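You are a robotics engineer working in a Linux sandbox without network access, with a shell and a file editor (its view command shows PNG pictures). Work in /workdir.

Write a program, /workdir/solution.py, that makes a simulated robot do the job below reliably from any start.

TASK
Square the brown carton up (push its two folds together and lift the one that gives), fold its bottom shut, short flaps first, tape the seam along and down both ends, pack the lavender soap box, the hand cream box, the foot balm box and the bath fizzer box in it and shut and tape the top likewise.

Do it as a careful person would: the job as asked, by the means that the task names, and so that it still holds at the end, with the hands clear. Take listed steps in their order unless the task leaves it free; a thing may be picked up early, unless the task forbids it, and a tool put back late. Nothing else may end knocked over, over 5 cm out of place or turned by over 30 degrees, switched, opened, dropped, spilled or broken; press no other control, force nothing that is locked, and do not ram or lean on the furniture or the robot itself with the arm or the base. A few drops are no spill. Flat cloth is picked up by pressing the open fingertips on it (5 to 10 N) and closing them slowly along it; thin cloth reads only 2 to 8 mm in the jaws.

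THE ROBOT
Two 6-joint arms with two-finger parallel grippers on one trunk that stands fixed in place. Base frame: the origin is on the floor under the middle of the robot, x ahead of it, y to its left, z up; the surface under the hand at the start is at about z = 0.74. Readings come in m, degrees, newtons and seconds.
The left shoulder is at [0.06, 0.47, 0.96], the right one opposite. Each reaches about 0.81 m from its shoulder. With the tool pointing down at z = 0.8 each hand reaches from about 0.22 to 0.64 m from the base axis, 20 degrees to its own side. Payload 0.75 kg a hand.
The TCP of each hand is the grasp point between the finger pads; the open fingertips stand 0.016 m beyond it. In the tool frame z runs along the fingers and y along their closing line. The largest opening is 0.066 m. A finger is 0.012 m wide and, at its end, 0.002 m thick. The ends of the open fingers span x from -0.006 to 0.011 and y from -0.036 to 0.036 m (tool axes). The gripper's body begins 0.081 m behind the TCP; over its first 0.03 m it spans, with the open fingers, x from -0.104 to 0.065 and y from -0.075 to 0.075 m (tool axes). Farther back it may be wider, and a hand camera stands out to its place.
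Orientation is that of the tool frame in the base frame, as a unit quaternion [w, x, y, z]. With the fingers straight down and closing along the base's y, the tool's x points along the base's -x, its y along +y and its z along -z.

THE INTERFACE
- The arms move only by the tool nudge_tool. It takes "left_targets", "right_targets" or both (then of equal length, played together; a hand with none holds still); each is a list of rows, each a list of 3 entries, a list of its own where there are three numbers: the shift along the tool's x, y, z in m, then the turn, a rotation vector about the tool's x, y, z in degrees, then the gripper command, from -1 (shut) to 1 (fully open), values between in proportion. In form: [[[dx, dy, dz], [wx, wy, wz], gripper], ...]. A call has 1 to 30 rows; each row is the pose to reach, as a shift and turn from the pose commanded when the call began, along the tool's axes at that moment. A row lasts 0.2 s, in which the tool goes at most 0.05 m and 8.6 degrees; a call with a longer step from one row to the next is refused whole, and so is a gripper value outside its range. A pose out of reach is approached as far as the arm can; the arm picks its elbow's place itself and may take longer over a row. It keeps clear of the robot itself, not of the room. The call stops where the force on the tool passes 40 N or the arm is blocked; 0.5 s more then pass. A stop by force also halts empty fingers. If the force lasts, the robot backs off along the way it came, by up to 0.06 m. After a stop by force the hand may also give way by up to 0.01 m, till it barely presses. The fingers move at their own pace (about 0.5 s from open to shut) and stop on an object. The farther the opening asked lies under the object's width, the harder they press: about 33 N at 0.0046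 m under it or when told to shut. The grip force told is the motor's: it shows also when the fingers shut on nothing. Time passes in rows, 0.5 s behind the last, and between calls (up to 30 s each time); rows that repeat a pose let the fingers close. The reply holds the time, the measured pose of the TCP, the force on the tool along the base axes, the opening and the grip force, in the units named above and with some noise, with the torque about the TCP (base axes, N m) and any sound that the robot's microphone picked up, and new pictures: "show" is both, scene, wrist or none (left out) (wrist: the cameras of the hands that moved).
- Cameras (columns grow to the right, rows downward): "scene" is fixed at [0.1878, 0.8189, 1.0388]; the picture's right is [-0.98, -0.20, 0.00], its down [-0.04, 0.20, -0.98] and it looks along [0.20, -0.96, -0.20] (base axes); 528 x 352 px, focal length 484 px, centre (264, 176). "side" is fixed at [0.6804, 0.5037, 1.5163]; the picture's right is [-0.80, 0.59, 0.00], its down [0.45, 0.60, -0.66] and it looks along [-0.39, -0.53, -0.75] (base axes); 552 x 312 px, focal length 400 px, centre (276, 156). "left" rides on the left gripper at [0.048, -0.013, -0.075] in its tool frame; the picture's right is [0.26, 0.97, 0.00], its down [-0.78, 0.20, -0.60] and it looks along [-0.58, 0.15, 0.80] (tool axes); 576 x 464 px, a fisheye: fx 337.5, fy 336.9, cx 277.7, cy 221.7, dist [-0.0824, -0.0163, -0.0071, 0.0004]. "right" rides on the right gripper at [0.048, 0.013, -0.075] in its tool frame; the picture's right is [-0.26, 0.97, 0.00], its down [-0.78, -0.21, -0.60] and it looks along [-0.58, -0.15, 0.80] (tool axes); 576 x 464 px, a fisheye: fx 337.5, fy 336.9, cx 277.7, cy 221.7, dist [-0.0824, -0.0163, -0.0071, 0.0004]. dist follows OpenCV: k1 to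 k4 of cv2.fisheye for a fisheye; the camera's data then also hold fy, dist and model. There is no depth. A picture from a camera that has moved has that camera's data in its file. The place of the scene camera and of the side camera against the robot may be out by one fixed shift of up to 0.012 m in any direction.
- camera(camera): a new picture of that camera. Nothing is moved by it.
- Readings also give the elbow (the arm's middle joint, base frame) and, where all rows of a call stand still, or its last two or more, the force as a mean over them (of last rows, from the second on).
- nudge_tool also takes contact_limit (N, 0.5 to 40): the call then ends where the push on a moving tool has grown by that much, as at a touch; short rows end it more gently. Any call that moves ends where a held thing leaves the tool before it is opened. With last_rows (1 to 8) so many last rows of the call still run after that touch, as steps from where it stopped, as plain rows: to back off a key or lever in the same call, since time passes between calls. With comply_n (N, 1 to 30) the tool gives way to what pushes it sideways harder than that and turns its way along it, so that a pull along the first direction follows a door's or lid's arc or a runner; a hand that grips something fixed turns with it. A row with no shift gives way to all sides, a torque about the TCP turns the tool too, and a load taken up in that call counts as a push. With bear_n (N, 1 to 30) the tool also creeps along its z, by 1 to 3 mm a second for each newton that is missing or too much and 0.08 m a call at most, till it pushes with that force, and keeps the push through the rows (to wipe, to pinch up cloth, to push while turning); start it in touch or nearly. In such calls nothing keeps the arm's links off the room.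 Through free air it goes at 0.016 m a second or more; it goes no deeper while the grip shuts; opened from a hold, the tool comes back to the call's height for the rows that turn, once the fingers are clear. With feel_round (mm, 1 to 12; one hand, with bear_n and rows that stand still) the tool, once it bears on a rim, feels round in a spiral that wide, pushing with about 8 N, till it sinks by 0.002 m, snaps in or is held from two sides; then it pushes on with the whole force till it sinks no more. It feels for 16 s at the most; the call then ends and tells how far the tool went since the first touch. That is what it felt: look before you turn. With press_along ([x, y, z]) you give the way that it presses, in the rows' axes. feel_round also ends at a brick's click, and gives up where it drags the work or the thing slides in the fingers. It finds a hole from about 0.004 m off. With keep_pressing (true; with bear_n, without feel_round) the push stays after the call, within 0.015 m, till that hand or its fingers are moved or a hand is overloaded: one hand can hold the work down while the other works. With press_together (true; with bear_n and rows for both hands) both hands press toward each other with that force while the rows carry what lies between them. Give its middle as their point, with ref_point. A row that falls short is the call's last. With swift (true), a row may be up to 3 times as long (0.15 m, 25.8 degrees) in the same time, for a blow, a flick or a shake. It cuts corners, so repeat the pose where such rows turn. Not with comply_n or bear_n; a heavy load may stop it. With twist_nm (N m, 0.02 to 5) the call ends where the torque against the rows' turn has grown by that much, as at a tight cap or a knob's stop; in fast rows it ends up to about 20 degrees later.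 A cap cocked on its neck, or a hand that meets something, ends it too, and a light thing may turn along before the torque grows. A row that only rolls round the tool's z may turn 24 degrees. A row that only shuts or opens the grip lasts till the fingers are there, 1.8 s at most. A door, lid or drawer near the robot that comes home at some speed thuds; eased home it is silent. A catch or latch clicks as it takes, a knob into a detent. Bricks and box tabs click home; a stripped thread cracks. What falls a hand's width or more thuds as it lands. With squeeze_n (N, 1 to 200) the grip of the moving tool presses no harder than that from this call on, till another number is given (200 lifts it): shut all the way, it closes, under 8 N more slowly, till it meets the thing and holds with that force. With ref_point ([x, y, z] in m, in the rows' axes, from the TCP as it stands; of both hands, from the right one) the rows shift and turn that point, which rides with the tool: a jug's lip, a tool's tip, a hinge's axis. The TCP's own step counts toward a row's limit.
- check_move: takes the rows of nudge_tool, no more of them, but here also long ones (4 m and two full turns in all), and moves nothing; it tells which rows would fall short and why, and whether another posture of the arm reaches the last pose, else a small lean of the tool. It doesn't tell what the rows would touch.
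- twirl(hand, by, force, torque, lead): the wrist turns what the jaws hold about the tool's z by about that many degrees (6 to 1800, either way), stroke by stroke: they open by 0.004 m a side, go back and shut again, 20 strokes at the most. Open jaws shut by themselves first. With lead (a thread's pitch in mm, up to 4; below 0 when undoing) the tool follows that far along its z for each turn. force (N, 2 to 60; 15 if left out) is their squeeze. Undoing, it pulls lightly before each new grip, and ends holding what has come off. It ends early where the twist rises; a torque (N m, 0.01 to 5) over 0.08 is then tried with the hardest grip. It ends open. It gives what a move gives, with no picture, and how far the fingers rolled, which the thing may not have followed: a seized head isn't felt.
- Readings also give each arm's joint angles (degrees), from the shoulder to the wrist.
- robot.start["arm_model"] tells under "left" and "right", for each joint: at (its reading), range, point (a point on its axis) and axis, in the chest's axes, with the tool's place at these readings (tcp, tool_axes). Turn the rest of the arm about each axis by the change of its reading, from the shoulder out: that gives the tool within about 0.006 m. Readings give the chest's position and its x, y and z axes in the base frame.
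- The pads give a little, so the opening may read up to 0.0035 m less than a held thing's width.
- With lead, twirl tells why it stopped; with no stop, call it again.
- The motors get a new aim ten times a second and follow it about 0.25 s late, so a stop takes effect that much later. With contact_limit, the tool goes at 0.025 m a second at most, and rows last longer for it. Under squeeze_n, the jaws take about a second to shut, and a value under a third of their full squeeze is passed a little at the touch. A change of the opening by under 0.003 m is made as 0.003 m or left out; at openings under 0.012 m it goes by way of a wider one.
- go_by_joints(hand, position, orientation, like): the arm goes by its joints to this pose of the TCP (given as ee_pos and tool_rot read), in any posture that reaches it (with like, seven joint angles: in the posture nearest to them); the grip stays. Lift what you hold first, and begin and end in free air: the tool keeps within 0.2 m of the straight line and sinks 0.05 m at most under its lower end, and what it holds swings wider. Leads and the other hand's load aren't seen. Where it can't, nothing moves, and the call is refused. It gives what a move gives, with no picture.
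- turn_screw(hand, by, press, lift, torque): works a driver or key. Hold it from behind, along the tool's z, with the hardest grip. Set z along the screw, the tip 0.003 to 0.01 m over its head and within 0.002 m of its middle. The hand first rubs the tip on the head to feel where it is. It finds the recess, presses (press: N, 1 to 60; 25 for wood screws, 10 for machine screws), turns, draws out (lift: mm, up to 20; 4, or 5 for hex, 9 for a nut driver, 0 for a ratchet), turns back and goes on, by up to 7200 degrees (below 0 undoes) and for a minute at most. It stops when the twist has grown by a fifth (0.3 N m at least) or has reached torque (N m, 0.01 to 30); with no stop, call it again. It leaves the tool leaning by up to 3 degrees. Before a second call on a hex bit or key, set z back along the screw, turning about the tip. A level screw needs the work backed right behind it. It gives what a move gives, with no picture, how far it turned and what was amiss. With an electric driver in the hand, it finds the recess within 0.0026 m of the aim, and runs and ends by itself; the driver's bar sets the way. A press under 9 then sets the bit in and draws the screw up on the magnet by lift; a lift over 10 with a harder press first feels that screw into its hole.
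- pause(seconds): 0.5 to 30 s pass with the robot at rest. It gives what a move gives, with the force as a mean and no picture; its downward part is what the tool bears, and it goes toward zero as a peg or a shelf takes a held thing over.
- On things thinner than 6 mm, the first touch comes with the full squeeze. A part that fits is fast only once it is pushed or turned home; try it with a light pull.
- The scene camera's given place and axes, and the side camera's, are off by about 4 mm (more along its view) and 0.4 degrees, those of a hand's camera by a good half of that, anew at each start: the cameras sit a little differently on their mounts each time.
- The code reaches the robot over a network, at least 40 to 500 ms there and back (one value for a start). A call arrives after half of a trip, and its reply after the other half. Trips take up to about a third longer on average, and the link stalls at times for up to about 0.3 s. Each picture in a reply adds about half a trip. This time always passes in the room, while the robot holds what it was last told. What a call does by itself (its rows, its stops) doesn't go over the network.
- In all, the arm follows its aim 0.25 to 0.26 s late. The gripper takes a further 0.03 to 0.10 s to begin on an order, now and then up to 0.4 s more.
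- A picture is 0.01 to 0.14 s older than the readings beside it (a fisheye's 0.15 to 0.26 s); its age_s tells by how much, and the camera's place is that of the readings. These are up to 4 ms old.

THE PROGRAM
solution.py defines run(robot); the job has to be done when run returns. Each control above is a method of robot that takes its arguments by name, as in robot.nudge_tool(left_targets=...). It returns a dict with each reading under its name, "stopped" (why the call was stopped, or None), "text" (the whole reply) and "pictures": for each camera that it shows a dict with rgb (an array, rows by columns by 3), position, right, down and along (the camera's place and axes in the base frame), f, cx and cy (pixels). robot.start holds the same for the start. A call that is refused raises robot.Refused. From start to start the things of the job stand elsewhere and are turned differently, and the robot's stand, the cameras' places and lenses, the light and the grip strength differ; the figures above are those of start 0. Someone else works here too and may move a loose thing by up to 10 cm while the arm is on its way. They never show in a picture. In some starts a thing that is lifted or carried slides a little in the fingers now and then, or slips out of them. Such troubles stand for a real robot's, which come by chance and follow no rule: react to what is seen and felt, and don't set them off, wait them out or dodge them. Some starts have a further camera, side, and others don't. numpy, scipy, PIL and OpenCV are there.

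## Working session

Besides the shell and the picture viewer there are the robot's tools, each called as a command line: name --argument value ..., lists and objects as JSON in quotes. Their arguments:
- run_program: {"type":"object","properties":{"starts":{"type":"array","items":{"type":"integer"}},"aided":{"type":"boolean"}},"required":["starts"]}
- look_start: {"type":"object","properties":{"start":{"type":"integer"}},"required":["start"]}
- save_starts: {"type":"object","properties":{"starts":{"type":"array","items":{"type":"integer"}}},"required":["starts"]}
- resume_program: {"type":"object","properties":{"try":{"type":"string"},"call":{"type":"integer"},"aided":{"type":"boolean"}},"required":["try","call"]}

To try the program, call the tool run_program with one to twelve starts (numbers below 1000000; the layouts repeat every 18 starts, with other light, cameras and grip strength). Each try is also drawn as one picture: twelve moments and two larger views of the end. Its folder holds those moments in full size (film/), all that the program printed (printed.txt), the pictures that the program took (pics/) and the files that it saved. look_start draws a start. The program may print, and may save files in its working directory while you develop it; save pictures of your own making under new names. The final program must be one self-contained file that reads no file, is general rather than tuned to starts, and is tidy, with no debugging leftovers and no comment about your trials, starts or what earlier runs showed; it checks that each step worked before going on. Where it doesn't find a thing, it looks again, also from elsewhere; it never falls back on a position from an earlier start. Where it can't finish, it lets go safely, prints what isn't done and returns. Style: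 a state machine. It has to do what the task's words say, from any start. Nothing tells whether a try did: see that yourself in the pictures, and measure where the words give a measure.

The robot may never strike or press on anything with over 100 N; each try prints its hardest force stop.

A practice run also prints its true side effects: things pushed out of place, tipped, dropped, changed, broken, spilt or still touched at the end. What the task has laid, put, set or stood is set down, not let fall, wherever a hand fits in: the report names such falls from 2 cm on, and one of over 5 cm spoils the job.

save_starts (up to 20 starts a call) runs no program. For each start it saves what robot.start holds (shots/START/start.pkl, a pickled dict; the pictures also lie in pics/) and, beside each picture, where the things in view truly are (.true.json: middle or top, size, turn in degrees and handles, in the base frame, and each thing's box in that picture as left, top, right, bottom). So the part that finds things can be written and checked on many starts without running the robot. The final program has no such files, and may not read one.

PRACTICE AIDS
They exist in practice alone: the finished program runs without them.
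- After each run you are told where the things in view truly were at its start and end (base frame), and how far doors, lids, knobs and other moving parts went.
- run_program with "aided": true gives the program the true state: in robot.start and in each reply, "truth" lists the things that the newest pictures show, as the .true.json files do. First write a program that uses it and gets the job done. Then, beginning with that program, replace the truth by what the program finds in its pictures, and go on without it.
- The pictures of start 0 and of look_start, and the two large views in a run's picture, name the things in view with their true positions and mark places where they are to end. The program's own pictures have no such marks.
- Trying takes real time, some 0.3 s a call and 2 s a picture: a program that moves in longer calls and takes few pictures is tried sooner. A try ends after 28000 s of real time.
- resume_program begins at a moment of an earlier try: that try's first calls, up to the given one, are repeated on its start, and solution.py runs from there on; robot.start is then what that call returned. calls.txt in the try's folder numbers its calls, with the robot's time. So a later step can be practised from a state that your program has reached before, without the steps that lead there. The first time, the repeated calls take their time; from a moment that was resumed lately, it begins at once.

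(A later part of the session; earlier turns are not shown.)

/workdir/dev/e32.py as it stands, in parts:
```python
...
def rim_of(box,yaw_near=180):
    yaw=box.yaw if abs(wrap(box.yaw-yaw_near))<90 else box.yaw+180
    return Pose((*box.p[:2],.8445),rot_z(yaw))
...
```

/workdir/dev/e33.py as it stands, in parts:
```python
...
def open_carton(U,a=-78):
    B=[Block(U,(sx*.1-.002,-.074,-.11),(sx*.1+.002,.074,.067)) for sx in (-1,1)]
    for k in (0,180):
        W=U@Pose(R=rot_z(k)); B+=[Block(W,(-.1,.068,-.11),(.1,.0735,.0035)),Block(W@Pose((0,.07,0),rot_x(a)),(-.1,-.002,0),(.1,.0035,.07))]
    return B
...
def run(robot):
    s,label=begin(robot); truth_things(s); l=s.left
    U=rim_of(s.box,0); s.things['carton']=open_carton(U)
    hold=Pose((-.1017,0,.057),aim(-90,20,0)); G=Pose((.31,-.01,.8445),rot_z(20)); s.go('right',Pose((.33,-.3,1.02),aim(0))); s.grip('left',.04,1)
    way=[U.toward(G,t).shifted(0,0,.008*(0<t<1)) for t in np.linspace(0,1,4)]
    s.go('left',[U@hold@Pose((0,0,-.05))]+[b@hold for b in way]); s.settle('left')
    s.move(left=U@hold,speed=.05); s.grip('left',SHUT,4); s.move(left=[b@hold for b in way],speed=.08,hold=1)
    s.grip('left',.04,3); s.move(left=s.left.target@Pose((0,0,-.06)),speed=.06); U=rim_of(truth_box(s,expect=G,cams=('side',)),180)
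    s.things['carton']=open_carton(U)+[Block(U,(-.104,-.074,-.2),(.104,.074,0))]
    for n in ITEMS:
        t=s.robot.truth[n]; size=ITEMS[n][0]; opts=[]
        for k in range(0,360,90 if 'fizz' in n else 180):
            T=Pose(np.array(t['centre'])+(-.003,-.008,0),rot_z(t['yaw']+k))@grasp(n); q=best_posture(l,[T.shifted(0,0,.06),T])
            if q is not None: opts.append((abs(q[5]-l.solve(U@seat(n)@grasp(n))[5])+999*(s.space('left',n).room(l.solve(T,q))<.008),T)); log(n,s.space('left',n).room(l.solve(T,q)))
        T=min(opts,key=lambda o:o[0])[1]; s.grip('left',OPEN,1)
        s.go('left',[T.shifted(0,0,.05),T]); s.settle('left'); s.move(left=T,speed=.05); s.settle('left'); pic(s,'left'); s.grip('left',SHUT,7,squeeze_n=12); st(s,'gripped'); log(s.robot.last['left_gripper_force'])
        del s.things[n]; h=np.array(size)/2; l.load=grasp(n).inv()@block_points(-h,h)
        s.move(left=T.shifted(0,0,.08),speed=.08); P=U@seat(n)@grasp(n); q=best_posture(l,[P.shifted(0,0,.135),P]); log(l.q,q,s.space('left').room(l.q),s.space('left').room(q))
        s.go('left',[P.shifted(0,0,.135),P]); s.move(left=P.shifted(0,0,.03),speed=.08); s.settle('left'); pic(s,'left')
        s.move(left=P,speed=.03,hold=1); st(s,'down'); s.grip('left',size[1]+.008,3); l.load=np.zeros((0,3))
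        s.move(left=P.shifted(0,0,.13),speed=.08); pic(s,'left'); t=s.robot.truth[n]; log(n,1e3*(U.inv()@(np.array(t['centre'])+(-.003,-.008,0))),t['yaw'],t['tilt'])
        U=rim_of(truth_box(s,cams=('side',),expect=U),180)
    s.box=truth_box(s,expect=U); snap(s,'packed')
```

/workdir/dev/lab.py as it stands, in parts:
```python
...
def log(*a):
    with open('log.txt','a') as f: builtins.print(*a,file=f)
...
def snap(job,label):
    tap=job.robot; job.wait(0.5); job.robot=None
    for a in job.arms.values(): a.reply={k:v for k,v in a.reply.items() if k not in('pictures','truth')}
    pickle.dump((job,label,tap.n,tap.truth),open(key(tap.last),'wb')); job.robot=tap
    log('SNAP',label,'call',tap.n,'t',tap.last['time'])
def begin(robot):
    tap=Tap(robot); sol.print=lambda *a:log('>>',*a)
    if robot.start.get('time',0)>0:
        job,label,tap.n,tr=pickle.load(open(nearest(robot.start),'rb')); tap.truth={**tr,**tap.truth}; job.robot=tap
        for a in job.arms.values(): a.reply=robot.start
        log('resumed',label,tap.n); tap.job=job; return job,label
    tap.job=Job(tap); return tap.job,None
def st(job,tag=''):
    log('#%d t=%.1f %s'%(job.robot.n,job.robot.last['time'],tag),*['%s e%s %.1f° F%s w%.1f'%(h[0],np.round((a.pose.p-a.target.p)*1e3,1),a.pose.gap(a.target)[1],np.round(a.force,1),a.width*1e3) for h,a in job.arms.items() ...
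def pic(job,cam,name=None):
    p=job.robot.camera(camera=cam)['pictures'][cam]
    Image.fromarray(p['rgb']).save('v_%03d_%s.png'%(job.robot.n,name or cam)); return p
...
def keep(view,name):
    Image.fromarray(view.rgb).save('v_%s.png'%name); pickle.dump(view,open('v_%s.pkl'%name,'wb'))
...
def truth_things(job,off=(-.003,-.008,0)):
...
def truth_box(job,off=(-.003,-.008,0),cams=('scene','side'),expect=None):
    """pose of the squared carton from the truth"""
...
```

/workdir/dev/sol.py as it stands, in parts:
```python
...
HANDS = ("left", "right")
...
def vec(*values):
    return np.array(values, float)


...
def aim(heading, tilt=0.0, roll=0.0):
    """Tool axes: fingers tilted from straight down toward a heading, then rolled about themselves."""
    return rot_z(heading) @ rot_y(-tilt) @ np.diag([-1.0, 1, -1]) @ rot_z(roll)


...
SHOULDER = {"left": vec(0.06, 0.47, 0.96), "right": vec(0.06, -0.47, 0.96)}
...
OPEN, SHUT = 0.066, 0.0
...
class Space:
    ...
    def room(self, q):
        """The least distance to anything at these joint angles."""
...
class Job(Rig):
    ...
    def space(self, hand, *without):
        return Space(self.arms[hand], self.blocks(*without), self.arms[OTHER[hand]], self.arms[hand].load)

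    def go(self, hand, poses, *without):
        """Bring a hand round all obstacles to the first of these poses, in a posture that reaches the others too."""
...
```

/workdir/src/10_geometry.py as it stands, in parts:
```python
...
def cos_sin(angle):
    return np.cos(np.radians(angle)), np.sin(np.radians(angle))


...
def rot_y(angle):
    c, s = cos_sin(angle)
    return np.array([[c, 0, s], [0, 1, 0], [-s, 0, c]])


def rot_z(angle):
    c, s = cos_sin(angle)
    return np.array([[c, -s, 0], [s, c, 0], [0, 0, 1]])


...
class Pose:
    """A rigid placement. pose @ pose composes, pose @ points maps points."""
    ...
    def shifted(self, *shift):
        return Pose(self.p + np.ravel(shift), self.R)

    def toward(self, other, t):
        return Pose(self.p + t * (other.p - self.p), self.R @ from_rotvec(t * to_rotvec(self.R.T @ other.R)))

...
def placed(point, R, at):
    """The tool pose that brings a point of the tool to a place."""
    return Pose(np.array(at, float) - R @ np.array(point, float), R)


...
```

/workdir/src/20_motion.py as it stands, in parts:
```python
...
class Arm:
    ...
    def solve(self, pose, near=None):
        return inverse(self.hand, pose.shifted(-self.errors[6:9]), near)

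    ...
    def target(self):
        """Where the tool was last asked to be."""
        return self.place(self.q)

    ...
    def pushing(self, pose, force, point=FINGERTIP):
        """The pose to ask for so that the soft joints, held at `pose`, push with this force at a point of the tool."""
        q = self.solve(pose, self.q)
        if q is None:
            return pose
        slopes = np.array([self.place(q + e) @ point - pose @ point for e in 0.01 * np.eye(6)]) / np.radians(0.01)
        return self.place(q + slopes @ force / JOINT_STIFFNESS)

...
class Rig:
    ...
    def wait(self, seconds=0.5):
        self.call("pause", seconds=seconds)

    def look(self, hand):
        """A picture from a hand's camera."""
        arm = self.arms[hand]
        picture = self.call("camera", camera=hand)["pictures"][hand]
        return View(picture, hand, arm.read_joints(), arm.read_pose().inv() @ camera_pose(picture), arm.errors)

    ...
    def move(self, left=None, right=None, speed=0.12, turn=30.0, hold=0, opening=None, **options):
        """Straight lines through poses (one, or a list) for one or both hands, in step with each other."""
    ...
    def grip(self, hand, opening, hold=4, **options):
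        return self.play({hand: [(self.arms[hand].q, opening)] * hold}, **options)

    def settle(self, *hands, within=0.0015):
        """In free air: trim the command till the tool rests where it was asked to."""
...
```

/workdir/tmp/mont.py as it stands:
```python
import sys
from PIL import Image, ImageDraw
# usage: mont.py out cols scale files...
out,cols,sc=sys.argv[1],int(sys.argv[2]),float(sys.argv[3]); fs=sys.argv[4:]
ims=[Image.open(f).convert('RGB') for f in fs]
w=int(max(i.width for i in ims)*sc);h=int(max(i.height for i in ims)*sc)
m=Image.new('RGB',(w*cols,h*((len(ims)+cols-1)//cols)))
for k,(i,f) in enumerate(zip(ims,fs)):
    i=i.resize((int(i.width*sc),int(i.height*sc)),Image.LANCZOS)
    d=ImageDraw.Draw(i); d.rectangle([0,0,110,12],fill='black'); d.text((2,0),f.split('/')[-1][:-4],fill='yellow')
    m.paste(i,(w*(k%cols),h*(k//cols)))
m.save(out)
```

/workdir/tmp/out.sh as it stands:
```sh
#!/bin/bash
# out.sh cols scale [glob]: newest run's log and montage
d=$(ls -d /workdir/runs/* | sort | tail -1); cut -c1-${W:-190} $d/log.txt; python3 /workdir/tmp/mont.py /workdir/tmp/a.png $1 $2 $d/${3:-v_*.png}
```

resume_program --try "048_start1" --call 384 --aided true

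```text
start 1: the program ran to its end; ended at 929 s after 110 calls; force stops 0; side effects: lavender soap box was let fall 2 cm into its place; hand cream box was let fall 2 cm into its place; picture: runs/049_start1/film.png
truly, at the start (base frame, m): brown carton middle [0.446, -0.038, 0.742], turned -105.0 degrees; lavender soap box middle [0.355, 0.338, 0.759], turned -62.0 degrees; brown carton inside top [0.403, -0.027, 0.813], turned -105.0 degrees; hand cream box middle [0.432, 0.373, 0.761], turned -62.0 degrees; foot balm box middle [0.416, 0.214, 0.758], turned -62.0 degrees; bath fizzer box middle [0.494, 0.247, 0.769], turned -62.0 degrees; brown carton left bottom flap middle [0.374, 0.012, 0.748], turned to 0.0 degrees (shut 90.0, open 0.0); brown carton front bottom flap middle [0.362, -0.016, 0.742], turned to 0.0 degrees (shut 90.0, open 0.0); brown carton left wall middle [0.454, -0.009, 0.748], turned to 2.0 degrees (shut 90.0, open 0.0); brown carton back bottom flap middle [0.327, -0.152, 0.751], turned to 0.0 degrees (shut 90.0, open 0.0); brown carton back wall middle [0.41, -0.174, 0.751], turned to 178.0 degrees (shut 90.0, open 0.0); brown carton right bottom flap middle [0.323, -0.182, 0.744], turned to -0.0 degrees (shut 90.0, open 0.0); brown carton left top flap middle [0.533, -0.03, 0.748], turned to 0.0 degrees (shut 90.0, open 0.0); brown carton front top flap middle [0.529, -0.06, 0.742], turned to 0.0 degrees (shut 90.0, open 0.0); brown carton right wall middle [0.402, -0.203, 0.744], turned to 2.0 degrees (shut 90.0, open 0.0); brown carton back top flap middle [0.494, -0.196, 0.751], turned to 0.0 degrees (shut 90.0, open 0.0)
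truly, at the end (base frame, m): brown carton middle [0.286, 0.063, 0.792], turned 19.0 degrees; lavender soap box middle [0.363, -0.012, 0.774], turned -62.0 degrees; brown carton inside top [0.31, -0.005, 0.748], turned 19.0 degrees; hand cream box middle [0.292, 0.025, 0.764], turned -159.0 degrees; foot balm box middle [0.268, -0.049, 0.761], turned -70.0 degrees; bath fizzer box middle [0.318, -0.034, 0.77], turned -69.0 degrees; brown carton left top flap middle [0.215, -0.038, 0.875], turned to 0.1 degrees (shut 90.0, open 0.0); brown carton back top flap middle [0.347, -0.105, 0.849], turned to -80.5 degrees (shut 90.0, open 0.0); brown carton right top flap middle [0.407, 0.029, 0.875], turned to -0.2 degrees (shut 90.0, open 0.0); brown carton back wall middle [0.336, -0.072, 0.792], turned to 91.1 degrees (shut 90.0, open 0.0); brown carton front top flap middle [0.275, 0.096, 0.85], turned to -78.3 degrees (shut 90.0, open 0.0); brown carton left wall middle [0.215, -0.038, 0.792], turned to 88.9 degrees (shut 90.0, open 0.0); brown carton right wall middle [0.407, 0.029, 0.792], turned to 88.9 degrees (shut 90.0, open 0.0); brown carton back bottom flap middle [0.324, -0.038, 0.742], turned to 90.2 degrees (shut 90.0, open 0.0); brown carton left bottom flap middle [0.248, -0.026, 0.746], turned to 89.8 degrees (shut 90.0, open 0.0); brown carton front bottom flap middle [0.298, 0.029, 0.742], turned to 90.2 degrees (shut 90.0, open 0.0)
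truly, parts that move: brown carton left bottom flap turns from 90 (shut) to 0 (open) degrees: 0 at the start, 0 to 97.6 on the way, 89.8 at the end; brown carton front bottom flap turns from 90 (shut) to 0 (open) degrees: 0 at the start, 0 to 90.8 on the way, 90.2 at the end; brown carton left wall turns from 90 (shut) to 0 (open) degrees: 2 at the start, 2 to 88.9 on the way, 88.9 at the end; brown carton back bottom flap turns from 90 (shut) to 0 (open) degrees: 0 at the start, 0 to 90.6 on the way, 90.2 at the end; brown carton back wall turns from 90 (shut) to 0 (open) degrees: 178 at the start, 91.1 to 178 on the way, 91.1 at the end; brown carton right bottom flap turns from 90 (shut) to 0 (open) degrees: -0 at the start, -0 to 95.5 on the way, 89.8 at the end; brown carton left top flap turns from 90 (shut) to 0 (open) degrees: 0 at the start, 0 to 0.2 on the way, 0.1 at the end; brown carton front top flap turns from 90 (shut) to 0 (open) degrees: 0 at the start, -146.6 to 1.5 on the way, -78.3 at the end
```

```bash
cd /workdir && W=200 tmp/out.sh 4 0.5 'v_*left.png' | grep -v '^\[\|box 0\.'
```

```text
resumed boxes 384
   box#397 [ 0.308 -0.012  0.792] yaw 19.6 up [-0.002  0.001  1.   ] rms 1.0 bbf=90 btf=-80 bw=91 fbf=90 ftf=-78 lbf=97 ltf=0 lw=88 rtf=0 rw=88
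#408 t=782.2 gripped l e[-0.6  1.1 -1.1] 0.3° F[-2.8  0.1  2.4] w35.0 r e[-2.4 -1.9  0.8] 0.3° F[1.2 1.1 0.5] w65.6
10.6
#418 t=802.5 down l e[ 3.1 -6.3 18.8] 2.0° F[ 0.3 -0.8  1.5] w35.0 r e[-2.6 -1.9  1.6] 0.2° F[0.8 0.3 0.2] w65.6
hand cream box [  8.147 -33.16  -79.5  ] -159.0 0
   box#422 [ 0.308 -0.012  0.792] yaw 19.5 up [-0.001  0.003  1.   ] rms 1.0 btf=-80 bw=91 fbf=90 ftf=-78 lbf=90 ltf=0 lw=88 rbf=90 rtf=0 rw=88
#434 t=829.3 gripped l e[-0.3  0.7 -1.2] 0.4° F[-3.6  1.2  0.2] w29.7 r e[-2.7 -2.4  1.7] 0.2° F[-0.2  0.7  0.1] w65.6
10.4
#443 t=846.1 down l e[ 0.7 -0.7  6.3] 0.3° F[-0.1  1.5  0.2] w29.7 r e[-2.7 -2.5  1.8] 0.2° F[ 0.5 -0.4  0.3] w65.6
lavender soap box [-46.584  24.661 -70.5  ] -62.0 90
   box#447 [ 0.308 -0.013  0.792] yaw 19.6 up [ 0.002 -0.001  1.   ] rms 1.0 bbf=90 btf=-80 bw=91 fbf=90 ftf=-78 ltf=0 lw=88 rbf=89 rtf=0 rw=88
#458 t=870.2 gripped l e[-1.   1.6 -2. ] 0.4° F[ 0.4 -1.9  1. ] w42.9 r e[-2.7 -2.5  1.9] 0.2° F[1.1 0.6 0.2] w65.6
10.6
#464 t=882.5 down l e[ 0.1  0.5 -1.2] 0.4° F[-0.6  1.1  1.5] w42.9 r e[-2.7 -2.5  1.9] 0.2° F[-0.4  0.4  0.3] w65.6
foot balm box [ 55.622  27.379 -83.5  ] -70.0 0
   box#468 [ 0.308 -0.012  0.792] yaw 19.6 up [-0.002  0.001  1.   ] rms 1.0 bbf=90 btf=-80 bw=91 fbf=90 ftf=-78 lbf=89 ltf=0 lw=88 rtf=0 rw=88
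#478 t=905.5 gripped l e[-1.5  0.3 -1.7] 0.2° F[-1.  -0.3  3.1] w51.0 r e[-2.7 -2.5  2. ] 0.2° F[0.2 0.7 0. ] w65.6
10.5
#487 t=921.5 down l e[-0.  -1.9  5.2] 0.4° F[ 0.8 -0.7  1. ] w51.0 r e[-2.7 -2.5  2. ] 0.2° F[-0.5 -0.4 -0.2] w65.6
bath fizzer box [  3.165  30.206 -74.5  ] -69.0 4
   box#491 [ 0.308 -0.012  0.792] yaw 19.6 up [-0.002  0.001  1.   ] rms 1.0 bbf=90 btf=-80 bw=91 fbf=90 ftf=-78 lbf=89 ltf=0 lw=88 rtf=0 rw=88
   box#493 [ 0.308 -0.012  0.792] yaw 19.6 up [-0.002  0.001  1.   ] rms 1.0 bbf=90 btf=-80 bw=91 fbf=90 ftf=-78 lbf=89 ltf=0 lw=88 rtf=0 rw=88
SNAP packed call 494 t 929.1
```

View /workdir/tmp/a.png

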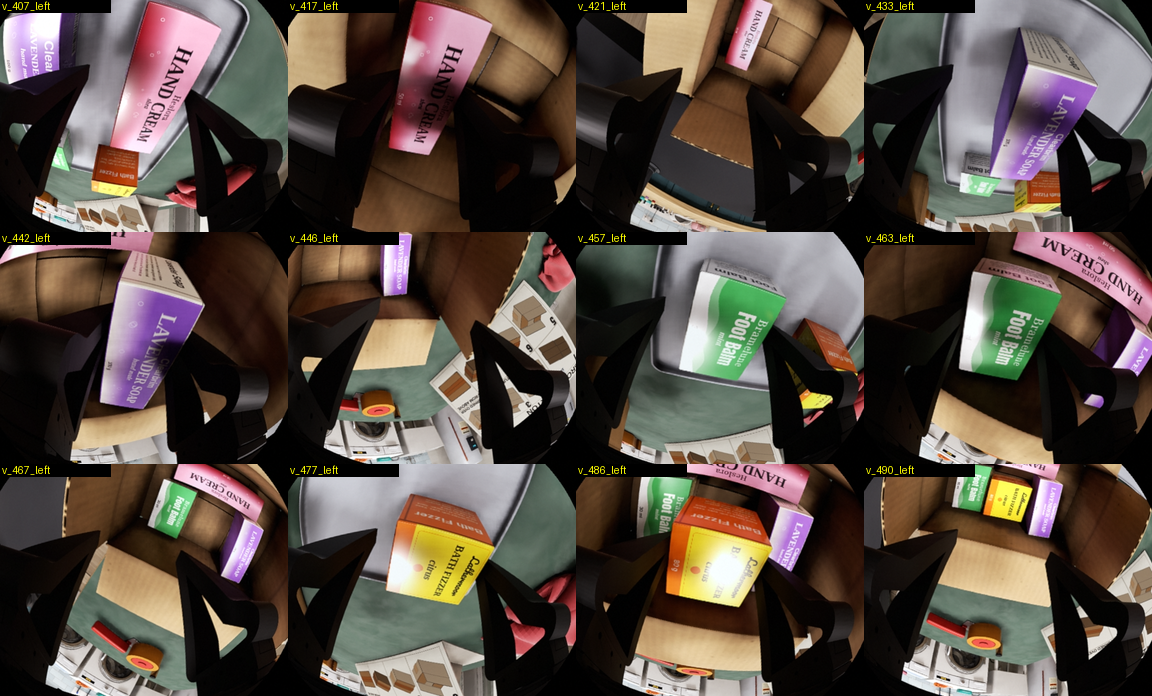

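```bash
cd /workdir
python3 - <<'E'
p='dev/e33.py'; s=open(p).read()
s=s.replace("T=Pose(np.array(t['centre'])+(-.003,-.008,0)","T=Pose(np.array(t['centre'])+(.005,-.0116,0)")
s=s.replace("s.move(left=P.shifted(0,0,.03),speed=.08); s.settle('left'); pic(s,'left')","s.move(left=P.shifted(0,0,.02),speed=.06); st(s,'above'); s.settle('left',within=.003)")
s=s.replace("s.move(left=P,speed=.03,hold=1); st(s,'down');","s.move(left=P,speed=.03,hold=1); st(s,'down'); s.settle('left',within=.003); st(s,'settled');")
s=s.replace("s.settle('left'); pic(s,'left'); s.grip('left',SHUT,7","s.settle('left'); s.grip('left',SHUT,7").replace("; log(s.robot.last['left_gripper_force'])","")
s=s.replace("; log(l.q,q,s.space('left').room(l.q),s.space('left').room(q))","").replace("; log(n,s.space('left',n).room(l.solve(T,q)))","")
s=s.replace("s.go('left',[T.shifted(0,0,.05),T]); s.settle('left');","s.go('left',[T.shifted(0,0,.05),T]); s.settle('left'); keep(s.look('left'),'hover_'+n.split()[1]);")
s=s.replace("s.move(left=T.shifted(0,0,.08),speed=.08);","s.move(left=T.shifted(0,0,.08),speed=.08,hold=2); keep(s.look('left'),'held_'+n.split()[1]);")
s=s.replace("pic(s,'left'); t=s.robot.truth[n]","s.wait(); keep(s.look('left'),'in_'+n.split()[1]); t=s.robot.truth[n]")
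s=s.replace("snap(s,'packed')","snap(s,'packed'); import e34; e34.close(s)")
open(p,'w').write(s)
E
cat > dev/e34.py <<'E'
from lab import *
from e32 import rim_of
from e33 import open_carton
TIP=vec(-.002,0,.016)
def run(robot):
    s,label=begin(robot); truth_things(s); close(s)
def close(s):
    U=rim_of(s.box,180); s.things['carton']=open_carton(U); s.left.trim=np.zeros(6)
    hold=Pose((.1017,0,.057),aim(90,20,0)); G=Pose((.345,-.06,.8445),rot_z(158)); s.grip('left',.04,1,squeeze_n=200)
    way=[U.toward(G,t).shifted(0,0,.002) for t in np.linspace(0,1,5)]
    s.go('left',[U@hold@Pose((0,0,-.05))]+[b@hold for b in way]); s.settle('left')
    s.move(left=U@hold,speed=.05); s.grip('left',SHUT,4); s.move(left=[b@hold for b in way],speed=.06,turn=20,hold=1); st(s,'dragged')
    s.grip('left',.04,3); s.move(left=s.left.target@Pose((0,0,-.06)),speed=.06); U=rim_of(truth_box(s,expect=G,cams=('side',)),180); s.things['carton']=open_carton(U)
    def T(tag): st(s,tag); truth_box(s,cams=('side',),expect=U)
    def short(h,th,r,w,off=0.,f=0):
        sd=1 if h=='left' else -1; c,sn=cos_sin(th); n=vec(sd*c,0,sn)
        R=aim(U.yaw+(180 if sd>0 else 0),np.interp(th,(0,90),(18,6)),90*(-1 if h=='left' else 1)); inner=vec(.004,np.sign((R.T@U.R[:,0])[1])*-sd*w/2,.016)
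        return s.arms[h].pushing(placed(inner,R,U@(vec(sd*(.1-r*sn),0,-.0035+r*c)+(.0045+off)*n)),-f*U.R@n,inner)
    def both(way,**k): s.move(*[[short(h,*w) for w in way] for h in HANDS],**k)
    for h in HANDS: s.grip(h,OPEN,1); s.go(h,[short(h,0,.055,OPEN,.02),short(h,90,.04,OPEN),short(h,150,.035,.02)]); log(h,s.arms[h].q)
    s.settle(*HANDS)
    both([(t,r,OPEN,0,f) for t,r,f in ((0,.055,0),(20,.052,2),(45,.048,3),(70,.044,5),(90,.04,6),(110,.038,6))],speed=.05); T('110')
    for th,w in ((130,.036),(150,.024),(160,.016)):
        both([(th,.036,w,0,7)],opening=w,speed=.02,hold=2,squeeze_n=15); T('th%d'%th)
    s.wait(5)
    both([(130,.036,.05),(90,.04,.05),(50,.05,.05,.02)],opening=.05,speed=.06); s.move(*[s.arms[h].target.shifted(0,0,.04) for h in HANDS]); T('back')
    snap(s,'long')
    def long_(h,th,r,out=0.,f=0):
        sd=-1 if h=='left' else 1; c,sn=cos_sin(th)
        return s.arms[h].pushing(placed(TIP,aim(U.yaw-sd*90,np.interp(th,(-80,-20),(62,42)),0),U@vec(0,sd*(.07-r*sn+(.0045+out)*c),r*c+(.0045+out)*sn)),-f*U.R@vec(0,sd*c,sn))
    def both(way,**k): s.move(*[[long_(h,*w) for w in way] for h in HANDS],**k)
    for h in HANDS: s.grip(h,SHUT,1,squeeze_n=200); s.go(h,[long_(h,-85,.1,.015),long_(h,-85,.055,.015),long_(h,0,.055),long_(h,90,.045)]); log(h,s.arms[h].q)
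    s.settle(*HANDS)
    both([(-85,.055,.015),(-70,.055,.005),(-45,.055,0,1),(-20,.055,0,2)],speed=.05); T('-20')
    both([(0,.055,0,2),(15,.055,0,3),(35,.055,0,3)],speed=.04); T('35')
    both([(60,.05,0,5),(90,.045,0,8)],speed=.05); T('90'); s.wait(5)
    both([(60,.05),(30,.055),(10,.06,.02)],speed=.06); s.move(*[s.arms[h].target.shifted(0,.05*sd,.06) for h,sd in zip(HANDS,(1,-1))]); T('back')
    s.box=truth_box(s,expect=U); snap(s,'tape')
E
python3 dev/fake.py e33 736.0 2>&1 | tail -3; grep '^left\|^right' /tmp/fake/log.txt
```

```text
  File "/workdir/dev/sol.py", line 817, in go
    raise Trouble(f"the {hand} hand finds no way to {np.round(poses[0].p, 3)}")
sol.Trouble: the right hand finds no way to [ 0.496 -0.117  0.901]
left [ -81.511   23.018   90.434   18.196   58.512 -157.982]
```

```bash
cd /workdir && python3 - <<'E'
p='dev/e34.py'; s=open(p).read()
s=s.replace("R=aim(U.yaw+(180 if sd>0 else 0),np.interp(th,(0,90),(18,6)),90*(-1 if h=='left' else 1)); inner=vec(.004,","R=max((aim(U.yaw+(180 if sd>0 else 0),np.interp(th,(0,90),(14,5)),k) for k in (90,-90)),key=lambda R:R[:,0]@(SHOULDER[h]-U.p))@rot_y(-15); inner=vec(0,")
s=s.replace("s.grip(h,OPEN,1); s.go(h,[short(h,0,.055,OPEN,.02),short(h,90,.04,OPEN)","s.grip(h,.054,1); s.go(h,[short(h,0,.055,.054,.015),short(h,90,.04,.054)").replace("(t,r,OPEN,0,f)","(t,r,.054,0,f)").replace(".05,.05,.02)],opening=.05",".05,.054,.02)],opening=.054").replace("(130,.036,.05),(90,.04,.05)","(130,.036,.054),(90,.04,.054)")
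open(p,'w').write(s)
E
python3 dev/fake.py e33 736.0 2>&1 | tail -3; grep '^left\|^right' /tmp/fake/log.txt
```

```text
  File "/workdir/dev/sol.py", line 817, in go
    raise Trouble(f"the {hand} hand finds no way to {np.round(poses[0].p, 3)}")
sol.Trouble: the right hand finds no way to [ 0.275 -0.233  0.84 ]
left [-74.782  18.097  98.131   2.462  43.459  37.586]
right [ 31.711  42.876  56.545  20.508  77.128 -38.444]
left [-25.418  40.445  95.04  -71.693  68.181 131.075]
```

```bash
cd /workdir && sed -i 's/aim(U.yaw-sd\*90,np.interp(th,(-80,-20),(62,42)),0)/aim(sd*90+(10 if sd>0 else -10),np.interp(th,(-80,-20),(60,42)),0)/' dev/e34.py; python3 dev/fake.py e33 736.0 2>&1 | tail -3; grep '^left\|^right' /tmp/fake/log.txt
```

```text
dry run ok, 193 s
left [-74.782  18.097  98.131   2.462  43.459  37.586]
right [ 31.711  42.876  56.545  20.508  77.128 -38.444]
left [-26.811  34.688 105.498 -81.239  57.014 133.053]
right [  13.967   21.731  136.392   81.396   60.901 -154.822]
```

resume_program --try "048_start1" --call 384 --aided true

```text
start 1: the program ran to its end; ended at 1019 s after 157 calls; force stops 0; side effects: none; picture: runs/050_start1/film.png
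truly, at the start (base frame, m): brown carton middle [0.446, -0.038, 0.742], turned -105.0 degrees; lavender soap box middle [0.355, 0.338, 0.759], turned -62.0 degrees; brown carton inside top [0.403, -0.027, 0.813], turned -105.0 degrees; hand cream box middle [0.432, 0.373, 0.761], turned -62.0 degrees; foot balm box middle [0.416, 0.214, 0.758], turned -62.0 degrees; bath fizzer box middle [0.494, 0.247, 0.769], turned -62.0 degrees; brown carton left bottom flap middle [0.374, 0.012, 0.748], turned to 0.0 degrees (shut 90.0, open 0.0); brown carton front bottom flap middle [0.362, -0.016, 0.742], turned to 0.0 degrees (shut 90.0, open 0.0); brown carton left wall middle [0.454, -0.009, 0.748], turned to 2.0 degrees (shut 90.0, open 0.0); brown carton back bottom flap middle [0.327, -0.152, 0.751], turned to 0.0 degrees (shut 90.0, open 0.0); brown carton back wall middle [0.41, -0.174, 0.751], turned to 178.0 degrees (shut 90.0, open 0.0); brown carton right bottom flap middle [0.323, -0.182, 0.744], turned to -0.0 degrees (shut 90.0, open 0.0); brown carton left top flap middle [0.533, -0.03, 0.748], turned to 0.0 degrees (shut 90.0, open 0.0); brown carton front top flap middle [0.529, -0.06, 0.742], turned to 0.0 degrees (shut 90.0, open 0.0); brown carton right wall middle [0.402, -0.203, 0.744], turned to 2.0 degrees (shut 90.0, open 0.0); brown carton back top flap middle [0.494, -0.196, 0.751], turned to 0.0 degrees (shut 90.0, open 0.0)
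truly, at the end (base frame, m): brown carton middle [0.364, 0.017, 0.792], turned -19.0 degrees; lavender soap box middle [0.385, -0.083, 0.762], turned -110.0 degrees; brown carton inside top [0.34, -0.051, 0.748], turned -19.0 degrees; hand cream box middle [0.354, -0.012, 0.764], turned 166.0 degrees; foot balm box middle [0.28, -0.055, 0.761], turned -108.0 degrees; bath fizzer box middle [0.331, -0.067, 0.769], turned -108.0 degrees; brown carton back top flap middle [0.325, -0.103, 0.874], turned to 29.7 degrees (shut 90.0, open 0.0); brown carton front top flap middle [0.358, -0.001, 0.874], turned to 30.8 degrees (shut 90.0, open 0.0); brown carton back wall middle [0.319, -0.12, 0.792], turned to 91.1 degrees (shut 90.0, open 0.0); brown carton right top flap middle [0.404, -0.074, 0.839], turned to 89.9 degrees (shut 90.0, open 0.0); brown carton left top flap middle [0.279, -0.03, 0.838], turned to 92.5 degrees (shut 90.0, open 0.0); brown carton right wall middle [0.438, -0.085, 0.792], turned to 88.9 degrees (shut 90.0, open 0.0); brown carton left wall middle [0.245, -0.019, 0.792], turned to 88.9 degrees (shut 90.0, open 0.0); brown carton back bottom flap middle [0.331, -0.086, 0.742], turned to 90.1 degrees (shut 90.0, open 0.0); brown carton front bottom flap middle [0.352, -0.017, 0.742], turned to 90.1 degrees (shut 90.0, open 0.0); brown carton right bottom flap middle [0.404, -0.074, 0.746], turned to 89.8 degrees (shut 90.0, open 0.0)
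truly, parts that move: brown carton left bottom flap turns from 90 (shut) to 0 (open) degrees: 0 at the start, 0 to 97.9 on the way, 89.8 at the end; brown carton front bottom flap turns from 90 (shut) to 0 (open) degrees: 0 at the start, 0 to 90.8 on the way, 90.1 at the end; brown carton left wall turns from 90 (shut) to 0 (open) degrees: 2 at the start, 2 to 88.9 on the way, 88.9 at the end; brown carton back bottom flap turns from 90 (shut) to 0 (open) degrees: 0 at the start, 0 to 90.6 on the way, 90.1 at the end; brown carton back wall turns from 90 (shut) to 0 (open) degrees: 178 at the start, 91.1 to 178 on the way, 91.1 at the end; brown carton right bottom flap turns from 90 (shut) to 0 (open) degrees: -0 at the start, -0 to 95.6 on the way, 89.8 at the end; brown carton left top flap turns from 90 (shut) to 0 (open) degrees: 0 at the start, -0.2 to 153.6 on the way, 92.5 at the end; brown carton front top flap turns from 90 (shut) to 0 (open) degrees: 0 at the start, -78.4 to 90.6 on the way, 30.8 at the end
```

```bash
cd /workdir && W=150 tmp/out.sh 4 0.5 'v_*[35-9]_side.png' | sed 's/bbf=9. //; s/bw=91 //; s/fbf=9. //; s/lw=88 //; s/ rw=88//; s/up \[.*rms [0-9.]*//' | grep -v 'gripped\|above'
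```

```text
resumed boxes 384
   box#398 [ 0.308 -0.013  0.792] yaw 20.0  btf=-80 ftf=-78 lbf=97 ltf=0 rtf=0
#415 t=799.7 down l e[ 1.3  1.3 -0.6] 0.7° F[-3.9  7.   0.1] w35.0 r e[-2.2 -1.7  1.6] 0.5° F[0.2 0.6 0.5] w65.6
#415 t=799.7 settled l e[ 1.3  1.3 -0.6] 0.7° F[-3.9  7.   0.1] w35.0 r e[-2.2 -1.7  1.6] 0.5° F[0.2 0.6 0.5] w65.6
hand cream box [ -0.36  -39.224 -76.5  ] -158.0 0
   box#420 [ 0.308 -0.013  0.792] yaw 19.9  btf=-80 ftf=-78 lbf=93 ltf=0 rbf=92 rtf=0
#437 t=839.4 down l e[-3.7 -4.6 10.3] 0.8° F[ 1.5 -0.8  3.1] w53.7 r e[-2.2 -2.   2.3] 0.5° F[0.  0.2 0.1] w65.6
#441 t=844.2 settled l e[-2.6  1.3 -7.1] 0.7° F[-0.6  0.3  3.7] w53.7 r e[-2.2 -2.   2.3] 0.5° F[0.2 0.3 0.3] w65.6
lavender soap box [-48.623  12.382 -82.5  ] -70.0 0
   box#446 [ 0.304 -0.011  0.792] yaw 20.5  btf=-80 ftf=-78 ltf=0 rbf=90 rtf=0
#466 t=886.1 down l e[-0.2 -1.   2.6] 0.3° F[ 0.4 -0.2  1.1] w42.9 r e[-2.2 -2.   2.5] 0.5° F[ 0.3 -0.2 -0.3] w65.6
#466 t=886.1 settled l e[-0.2 -1.   2.6] 0.3° F[ 0.4 -0.2  1.1] w42.9 r e[-2.2 -2.   2.5] 0.5° F[ 0.3 -0.2 -0.3] w65.6
foot balm box [ 56.899  22.466 -83.5  ] -69.0 0
   box#471 [ 0.304 -0.011  0.792] yaw 20.5  btf=-80 ftf=-78 lbf=90 ltf=0 rtf=0
#483 t=918.6 down l e[0.7 0.3 1.2] 0.3° F[ 0.8 -0.6  0.6] w51.0 r e[-2.2 -2.   2.5] 0.5° F[-0.1  1.1 -0.4] w65.6
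#483 t=918.6 settled l e[0.7 0.3 1.2] 0.3° F[ 0.8 -0.6  0.6] w51.0 r e[-2.2 -2.   2.5] 0.5° F[-0.1  1.1 -0.4] w65.6
bath fizzer box [  4.491  17.548 -75.5  ] -69.0 0
   box#488 [ 0.304 -0.011  0.792] yaw 20.5  btf=-80 ftf=-78 lbf=89 ltf=0 rtf=0
   box#490 [ 0.304 -0.011  0.792] yaw 20.5  btf=-80 ftf=-78 lbf=89 ltf=0 rtf=0
SNAP packed call 491 t 927.6
#497 t=940.0 dragged l e[-1.3  4.1  0.3] 1.2° F[-2.2  6.3  0.9] w2.6 r e[-2.2 -2.   2.5] 0.5° F[ 0.7 -0.4 -0.7] w65.6
   box#500 [ 0.342 -0.055  0.792] yaw -20.1  btf=-80 ftf=-78 lbf=89 ltf=0 rtf=0
left [-75.805  17.917  98.41    3.946  43.507  33.743]
right [ 32.564  44.48   53.584  20.456  78.769 -38.974]
#509 t=960.9 110 l e[11.7 -2.9  8.5] 1.6° F[ 3.5 -3.5  4.9] w54.6 r e[-8.2 13.   9.7] 1.0° F[-2.9  1.3  5.4] w54.1
   box#510 [ 0.342 -0.056  0.792] yaw -20.1  btf=-80 ftf=-78 lbf=89 ltf=108 rbf=89 rtf=104
#511 t=963.4 th130 l e[12.6  0.1  7.5] 1.8° F[3.2 1.7 5.5] w36.3 r e[-10.4  16.4   9.6] 1.4° F[-2.3  3.6  3.9] w37.2
   box#512 [ 0.341 -0.056  0.792] yaw -20.2  btf=-80 lbf=89 ltf=136 rbf=89 rtf=123
#513 t=965.7 th150 l e[16.6  0.6  7.4] 1.7° F[ 4.1 -0.6  7.3] w25.1 r e[-11.2  16.3   7. ] 1.5° F[-6.9 -1.1  3.7] w26.0
   box#514 [ 0.341 -0.056  0.792] yaw -20.1  btf=-80 lbf=89 ltf=152 rbf=89 rtf=149
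#515 t=967.6 th160 l e[22.3  0.1  8.4] 2.6° F[ 7.  -1.3  6.4] w18.3 r e[-16.8  20.7   8.1] 2.0° F[-9.2 -0.3  7.4] w18.7
   box#516 [ 0.342 -0.055  0.792] yaw -19.6  btf=-80 lbf=89 ltf=153 rbf=89 rtf=149
#519 t=978.2 back l e[-2.   3.  -3.5] 0.7° F[ 0.1 -0.5 -3.2] w53.9 r e[ 1.3 -0.7 -2.5] 0.6° F[ 1.3  1.4 -3.7] w53.7
   box#520 [ 0.341 -0.056  0.792] yaw -19.3  btf=-80 ftf=-78 lbf=89 ltf=92 rbf=89 rtf=89
SNAP long call 521 t 980.0
left [-26.523  33.405 108.259 -81.983  56.978 134.828]
right [  14.372   21.95   135.848   81.58    60.799 -154.428]
#529 t=999.4 -20 l e[ 5.8  4.3 -5.5] 0.9° F[ 1.6  0.5 -3.7] w0.0 r e[-2.4 -5.1 -7.4] 1.7° F[ 0.  -0.5 -3.6] w0.0
   box#530 [ 0.34  -0.055  0.792] yaw -19.2  btf=-23 ftf=-20 ltf=92 rbf=89 rtf=89
#531 t=1002.5 35 l e[9.7 4.3 2.2] 1.0° F[-3.  7.  2.] w0.0 r e[-0.2 -5.4 -4.9] 0.9° F[-2.7 -3.8  1.5] w0.0
   box#532 [ 0.338 -0.06   0.792] yaw -18.6  btf=37 ftf=28 ltf=92 rbf=89 rtf=89
#533 t=1005.2 90 l e[ 3.1 -8.7 18.7] 2.1° F[-3.   3.4 16.5] w0.0 r e[ 3.   2.6 16.7] 1.7° F[-5.4 -8.5 23.1] w0.0
   box#534 [ 0.338 -0.06   0.792] yaw -18.5  btf=90 ftf=90 ltf=92 rbf=89 rtf=93
#537 t=1016.1 back l e[ 4.7  0.7 -1.6] 0.5° F[ 4.9 -4.4 -1.2] w0.0 r e[-3.3 -2.3 -5.2] 1.2° F[ 0.9  1.7 -3.1] w0.0
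   box#538 [ 0.339 -0.06   0.792] yaw -18.6  btf=29 ftf=30 ltf=92 rbf=89 rtf=89
   box#540 [ 0.339 -0.06   0.792] yaw -18.6  btf=29 ftf=30 ltf=92 rbf=89 rtf=89
SNAP tape call 541 t 1019.0
```

```bash
cd /workdir
python3 tmp/mont.py tmp/a.png 3 0.75 $(ls runs/013_start1/v_*right.png | head -3) runs/033_start1/v_*right.png runs/034_start1/v_*right*.png runs/034_start1/v_*left_top.png
```

```text
(no output)
```

View /workdir/tmp/a.png

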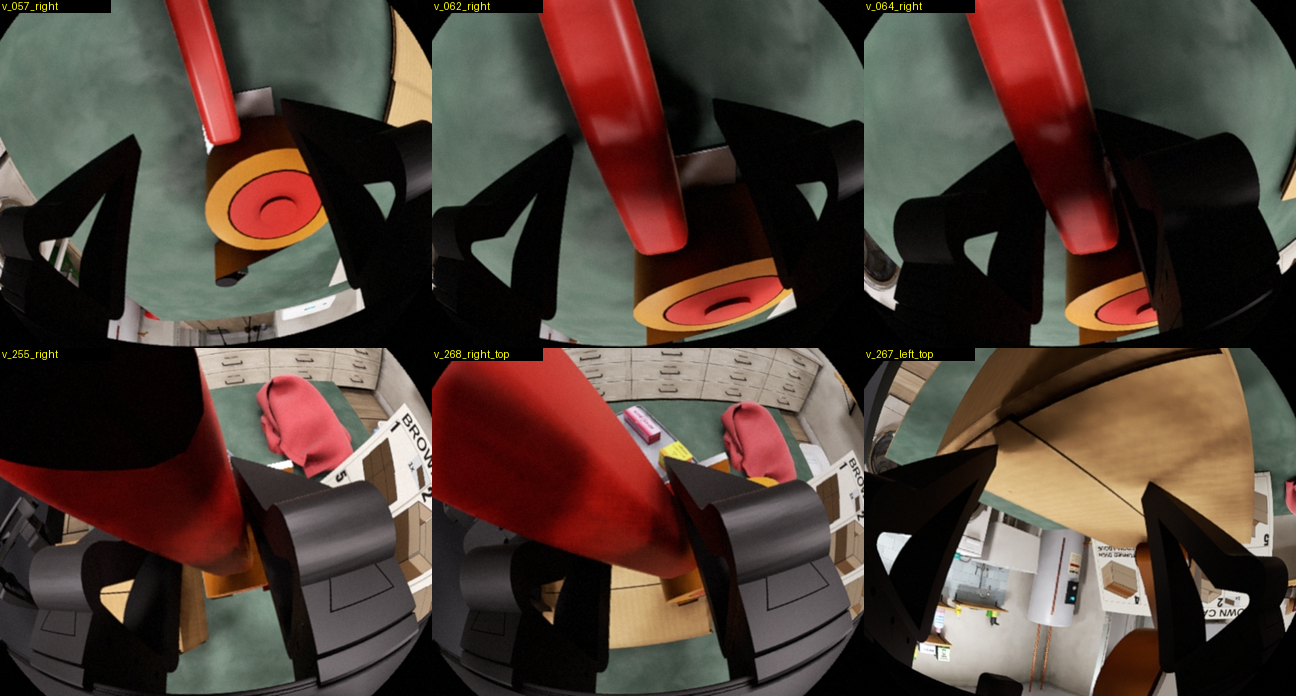

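```bash
cd /workdir && cat tmp/scan1.py; cat dev/e27.py; for r in 040 041; do echo == $r; grep -v '^   carton\|^resumed' runs/${r}_start1/log.txt | cut -c1-175 | head -32; done
```

```text
import sys; sys.path.insert(0,'/workdir/dev')
from lab import *
from e7 import gun_at
from e18 import gun_hold
from e19 import GUN_POINTS
hold=gun_hold()[1]; pts=np.vstack([hand_points(.022),hold.inv()@GUN_POINTS])
ST=Block(Pose(),(-.4,-.62,0),(.18,.62,.83))
def stroke(U,p0,p1,p2):
    way=[(-.135,-.04,p0),(-.115,-.04,p0),(-.115,0,p0),(-.09,.015,(p0+p1)/2),(-.05,.015,p1),(0,.015,p1),(.05,.015,p1),(.08,.015,(2*p1+p2)/3),(.1,.015,(p1+2*p2)/3),(.12,.005,p2),(.115,-.015,p2),(.115,-.03,-45),(.14,-.03,-45)]
    way=[np.array(a)+(np.array(b)-a)*t for a,b in zip(way,way[1:]) for t in (0,.5)]
    return [gun_at(U@vec(x,0,z),U.yaw,p)@hold for x,z,p in way]
def score(U):
    best=(-99,'')
    for p0,p1 in ((0,-20),(20,-20),(-5,-45)):
        P=stroke(U,p0,p1,-68); q=inverse('right',P[0]); 
        if q is None: continue
        for near in (q,np.r_[q[:3],wrap(q[3]+180),-q[4],wrap(q[5]+180)]):
            Q=[]
            for p in P:
                near=inverse('right',p,near)
                if near is None: break
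                Q.append(near)
            else:
                Q=np.array(Q); m=dict(s=np.abs(Q[:,4]).min(),j=min(map(joint_margin,Q))+5,r=Q[:,2].min()-15,p=15+1e3*min(ST.distance(p@pts) for p in P[-8:]),b=15+1e3*(min(np.hypot(*(p@pts[:-len(GUN_POINTS)]-SHOULDER['right'])[:,:2].T).min() for p in P[-8:])-.11))
                k=min(m,key=m.get); best=max(best,(m[k],k))
    return best
for h in (.9115,.8445):
  for T in (120,135,150,165,180,195):
    print('h',h,'T',T,' y=',np.arange(.05,-.31,-.05))
    for x in (.48,.44,.40,.36,.32):
        print('   x %.2f '%x,' '.join('%4s'%('%d%s'%s if s[0]>0 else '.') for s in (score(Pose((x,y,h),rot_z(T))) for y in np.arange(.05,-.31,-.05))))
from lab import *
from e18 import gun_hold
def run(robot):
    s,label=begin(robot); truth_things(s); del s.things['tape gun']; s.robot.verbose=False
    box=truth_box(s,expect=Pose((.353,-.047,.861),rot_z(180)@rot_x(180))); s.things['carton']=[Block(box,(-.104,-.074,-.054),(.104,.074,.121))]
    G=on_table(.47-.003,-.43-.008,0); grasp,hold=gun_hold(); T=G@grasp
    s.go('right',[T.shifted(0,0,.14),T]); s.settle('right'); s.move(right=T,speed=.05,hold=1); st(s,'down'); s.grip('right',OPEN,3); s.right.load=np.zeros((0,3))
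    s.move(right=T.shifted(0,0,.1)); pic(s,'side'); log(s.robot.truth['tape gun']); snap(s,'flip')
== 040
   ! 289 heard: rip
#289 t=562.8 held l e[10. -7. 47.] 5.1° F[ 0.3  1.7 18. ] w0.0 r e[ 0.9 -1.3  1.2] 0.7° F[2.4 1.4 1.5] w22.0
#290 t=568.1 leaned l e[ 9.9 -7.5 46.9] 5.3° F[ 0.2  0.8 17.2] w0.0 r e[-1.1 -0.9 -3.4] 0.6° F[-0.4 -0.6 -0.3] w21.8
     roller [97.582 -0.577 11.06 ] psi -54 axis [-0.021  1.    -0.017] [ 88. -15. 134.  55. -23.  75.]
#292 t=570.7 k0 l e[ 9.8 -7.7 46.8] 5.5° F[-0.3  1.8 18.6] w0.0 r e[ 1.1 -1.5 -1.4] 1.2° F[ 0.9 -0.1  2.6] w21.8
     roller [101.769   3.422  15.388] psi -59 axis [-0.009  1.    -0.012] [ 93. -13. 136.  56. -30.  73.]
#294 t=573.3 k1 l e[ 9.9 -7.7 46.8] 5.5° F[ 0.1  0.9 19.1] w0.0 r e[-1.6  0.   1.4] 2.7° F[-1.7  0.6  2.8] w21.8
     roller [102.542   2.93   13.849] psi -65 axis [0.004 1.    0.008] [ 98.  -9. 137.  56. -38.  73.]
#296 t=575.6 k2 l e[ 9.9 -7.8 46.8] 5.5° F[-0.9  1.  18.7] w0.0 r e[-5.1  0.3  2. ] 3.1° F[-0.9 -0.4  3.7] w21.8
     roller [104.228   3.593   4.317] psi -71 axis [0.026 0.999 0.027] [102.  -2. 138.  55. -48.  74.]
#298 t=578.0 k3 l e[ 9.9 -7.8 46.8] 5.5° F[-0.3  2.2 17.1] w0.0 r e[0.8 0.5 2.3] 3.4° F[-0.2  0.9  3.1] w22.0
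     roller [95.243  6.989 -0.603] psi -76 axis [0.05  0.998 0.029] [104.   4. 139.  53. -55.  76.]
#300 t=580.3 k4 l e[ 9.9 -7.9 46.8] 5.5° F[ 0.3  1.3 19.1] w0.0 r e[1.3 0.7 4.2] 4.7° F[-0.7  1.   3.4] w22.2
     roller [93.553  6.607 -7.527] psi -79 axis [0.042 0.999 0.032] [105.   8. 140.  51. -59.  79.]
#302 t=582.9 k5 l e[ 9.9 -7.9 46.7] 5.5° F[-0.8  0.4 17.2] w0.0 r e[-0.1  1.5  5.7] 5.5° F[-1.   1.5  4.9] w23.3
     roller [ 93.913   5.993 -18.69 ] psi -80 axis [0.035 0.999 0.032] [105.  11. 140.  48. -62.  83.]
SNAP down call 304 t 584.7
#305 t=586.6 off l e[ 9.8 -8.  46.7] 5.5° F[-1.9  1.2 18.7] w0.0 r e[ 2.2 -0.2  0.2] 1.8° F[ 0.5  1.5 -1.1] w23.1
     roller [135.06   -4.659 -41.851] psi -73 axis [-0.022  0.999 -0.037] [109.  11. 142.  49. -64.  84.]
== 041
#305 t=588.4 a l e[ 9.8 -8.2 46.6] 5.4° F[-0.6  2.  19. ] w0.0 r e[ 3.9 -1.4 -3.9] 1.3° F[ 2.2 -2.9 -2. ] w21.8
     roller [127.767  -0.325  -4.929] psi -82 axis [-0.011  1.    -0.018] [110.  11. 141.  51. -68.  76.]
#307 t=590.9 k0 l e[ 9.9 -8.2 46.6] 5.4° F[ 0.6  0.7 18.1] w0.0 r e[-8.1 -0.8 -5.2] 2.4° F[-4.  -1.9 -4.5] w22.0
     roller [110.668   2.974  -7.684] psi -81 axis [ 0.024  1.    -0.009] [108.  11. 140.  50. -66.  75.]
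#309 t=593.2 k1 l e[ 9.9 -8.2 46.6] 5.4° F[-0.1  1.6 18. ] w0.0 r e[-6.1 -0.1 -5.6] 2.8° F[-3.6  4.6 -8.9] w22.2
     roller [109.681   3.705  -0.685] psi -81 axis [ 0.022  1.    -0.022] [107.   9. 141.  50. -65.  74.]
#311 t=595.4 k2 l e[ 9.9 -8.2 46.6] 5.4° F[-0.4  1.3 18.3] w0.0 r e[-5.7  0.1 -7.4] 3.0° F[-4.5  4.5 -9.3] w22.2
     roller [109.441   3.071   5.127] psi -80 axis [ 0.015  1.    -0.024] [107.   7. 141.  50. -64.  73.]
   ! 313 heard: rip
#313 t=598.2 k3 l e[ 9.9 -8.2 46.6] 5.4° F[-0.6  1.4 18.5] w0.0 r e[-6.1 -0.5 -4.7] 2.4° F[-2.7 -2.3 -1.2] w22.2
     roller [108.63    2.595  -7.239] psi -81 axis [ 0.017  1.    -0.015] [108.  11. 140.  50. -67.  76.]
#315 t=601.2 k4 l e[ 9.9 -8.3 46.5] 5.4° F[-0.5  1.5 17.7] w0.0 r e[-3.7 -0.2 -0.7] 1.9° F[-2.8 -1.4 -1.1] w22.4
     roller [106.099   5.61  -25.533] psi -79 axis [ 0.034  0.999 -0.02 ] [107.  13. 141.  49. -67.  80.]
#317 t=603.7 k5 l e[ 9.9 -8.3 46.5] 5.4° F[ 0.2  1.1 17.8] w0.0 r e[-2.3 -0.2 -1.3] 1.6° F[-2.4  0.3 -1.7] w22.4
     roller [104.949   8.103 -43.45 ] psi -77 axis [ 0.042  0.999 -0.011] [106.  14. 141.  48. -67.  82.]
SNAP down call 319 t 605.5
#320 t=607.4 off l e[ 9.9 -8.3 46.6] 5.4° F[-1.7  1.5 18.7] w0.0 r e[ 4.6 -0.2 -7.3] 1.2° F[-1.   2.7 -9.8] w22.4
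     roller [131.978  -2.29  -43.12 ] psi -76 axis [-0.024  1.    -0.018] [109.  12. 142.  49. -66.  83.]
```

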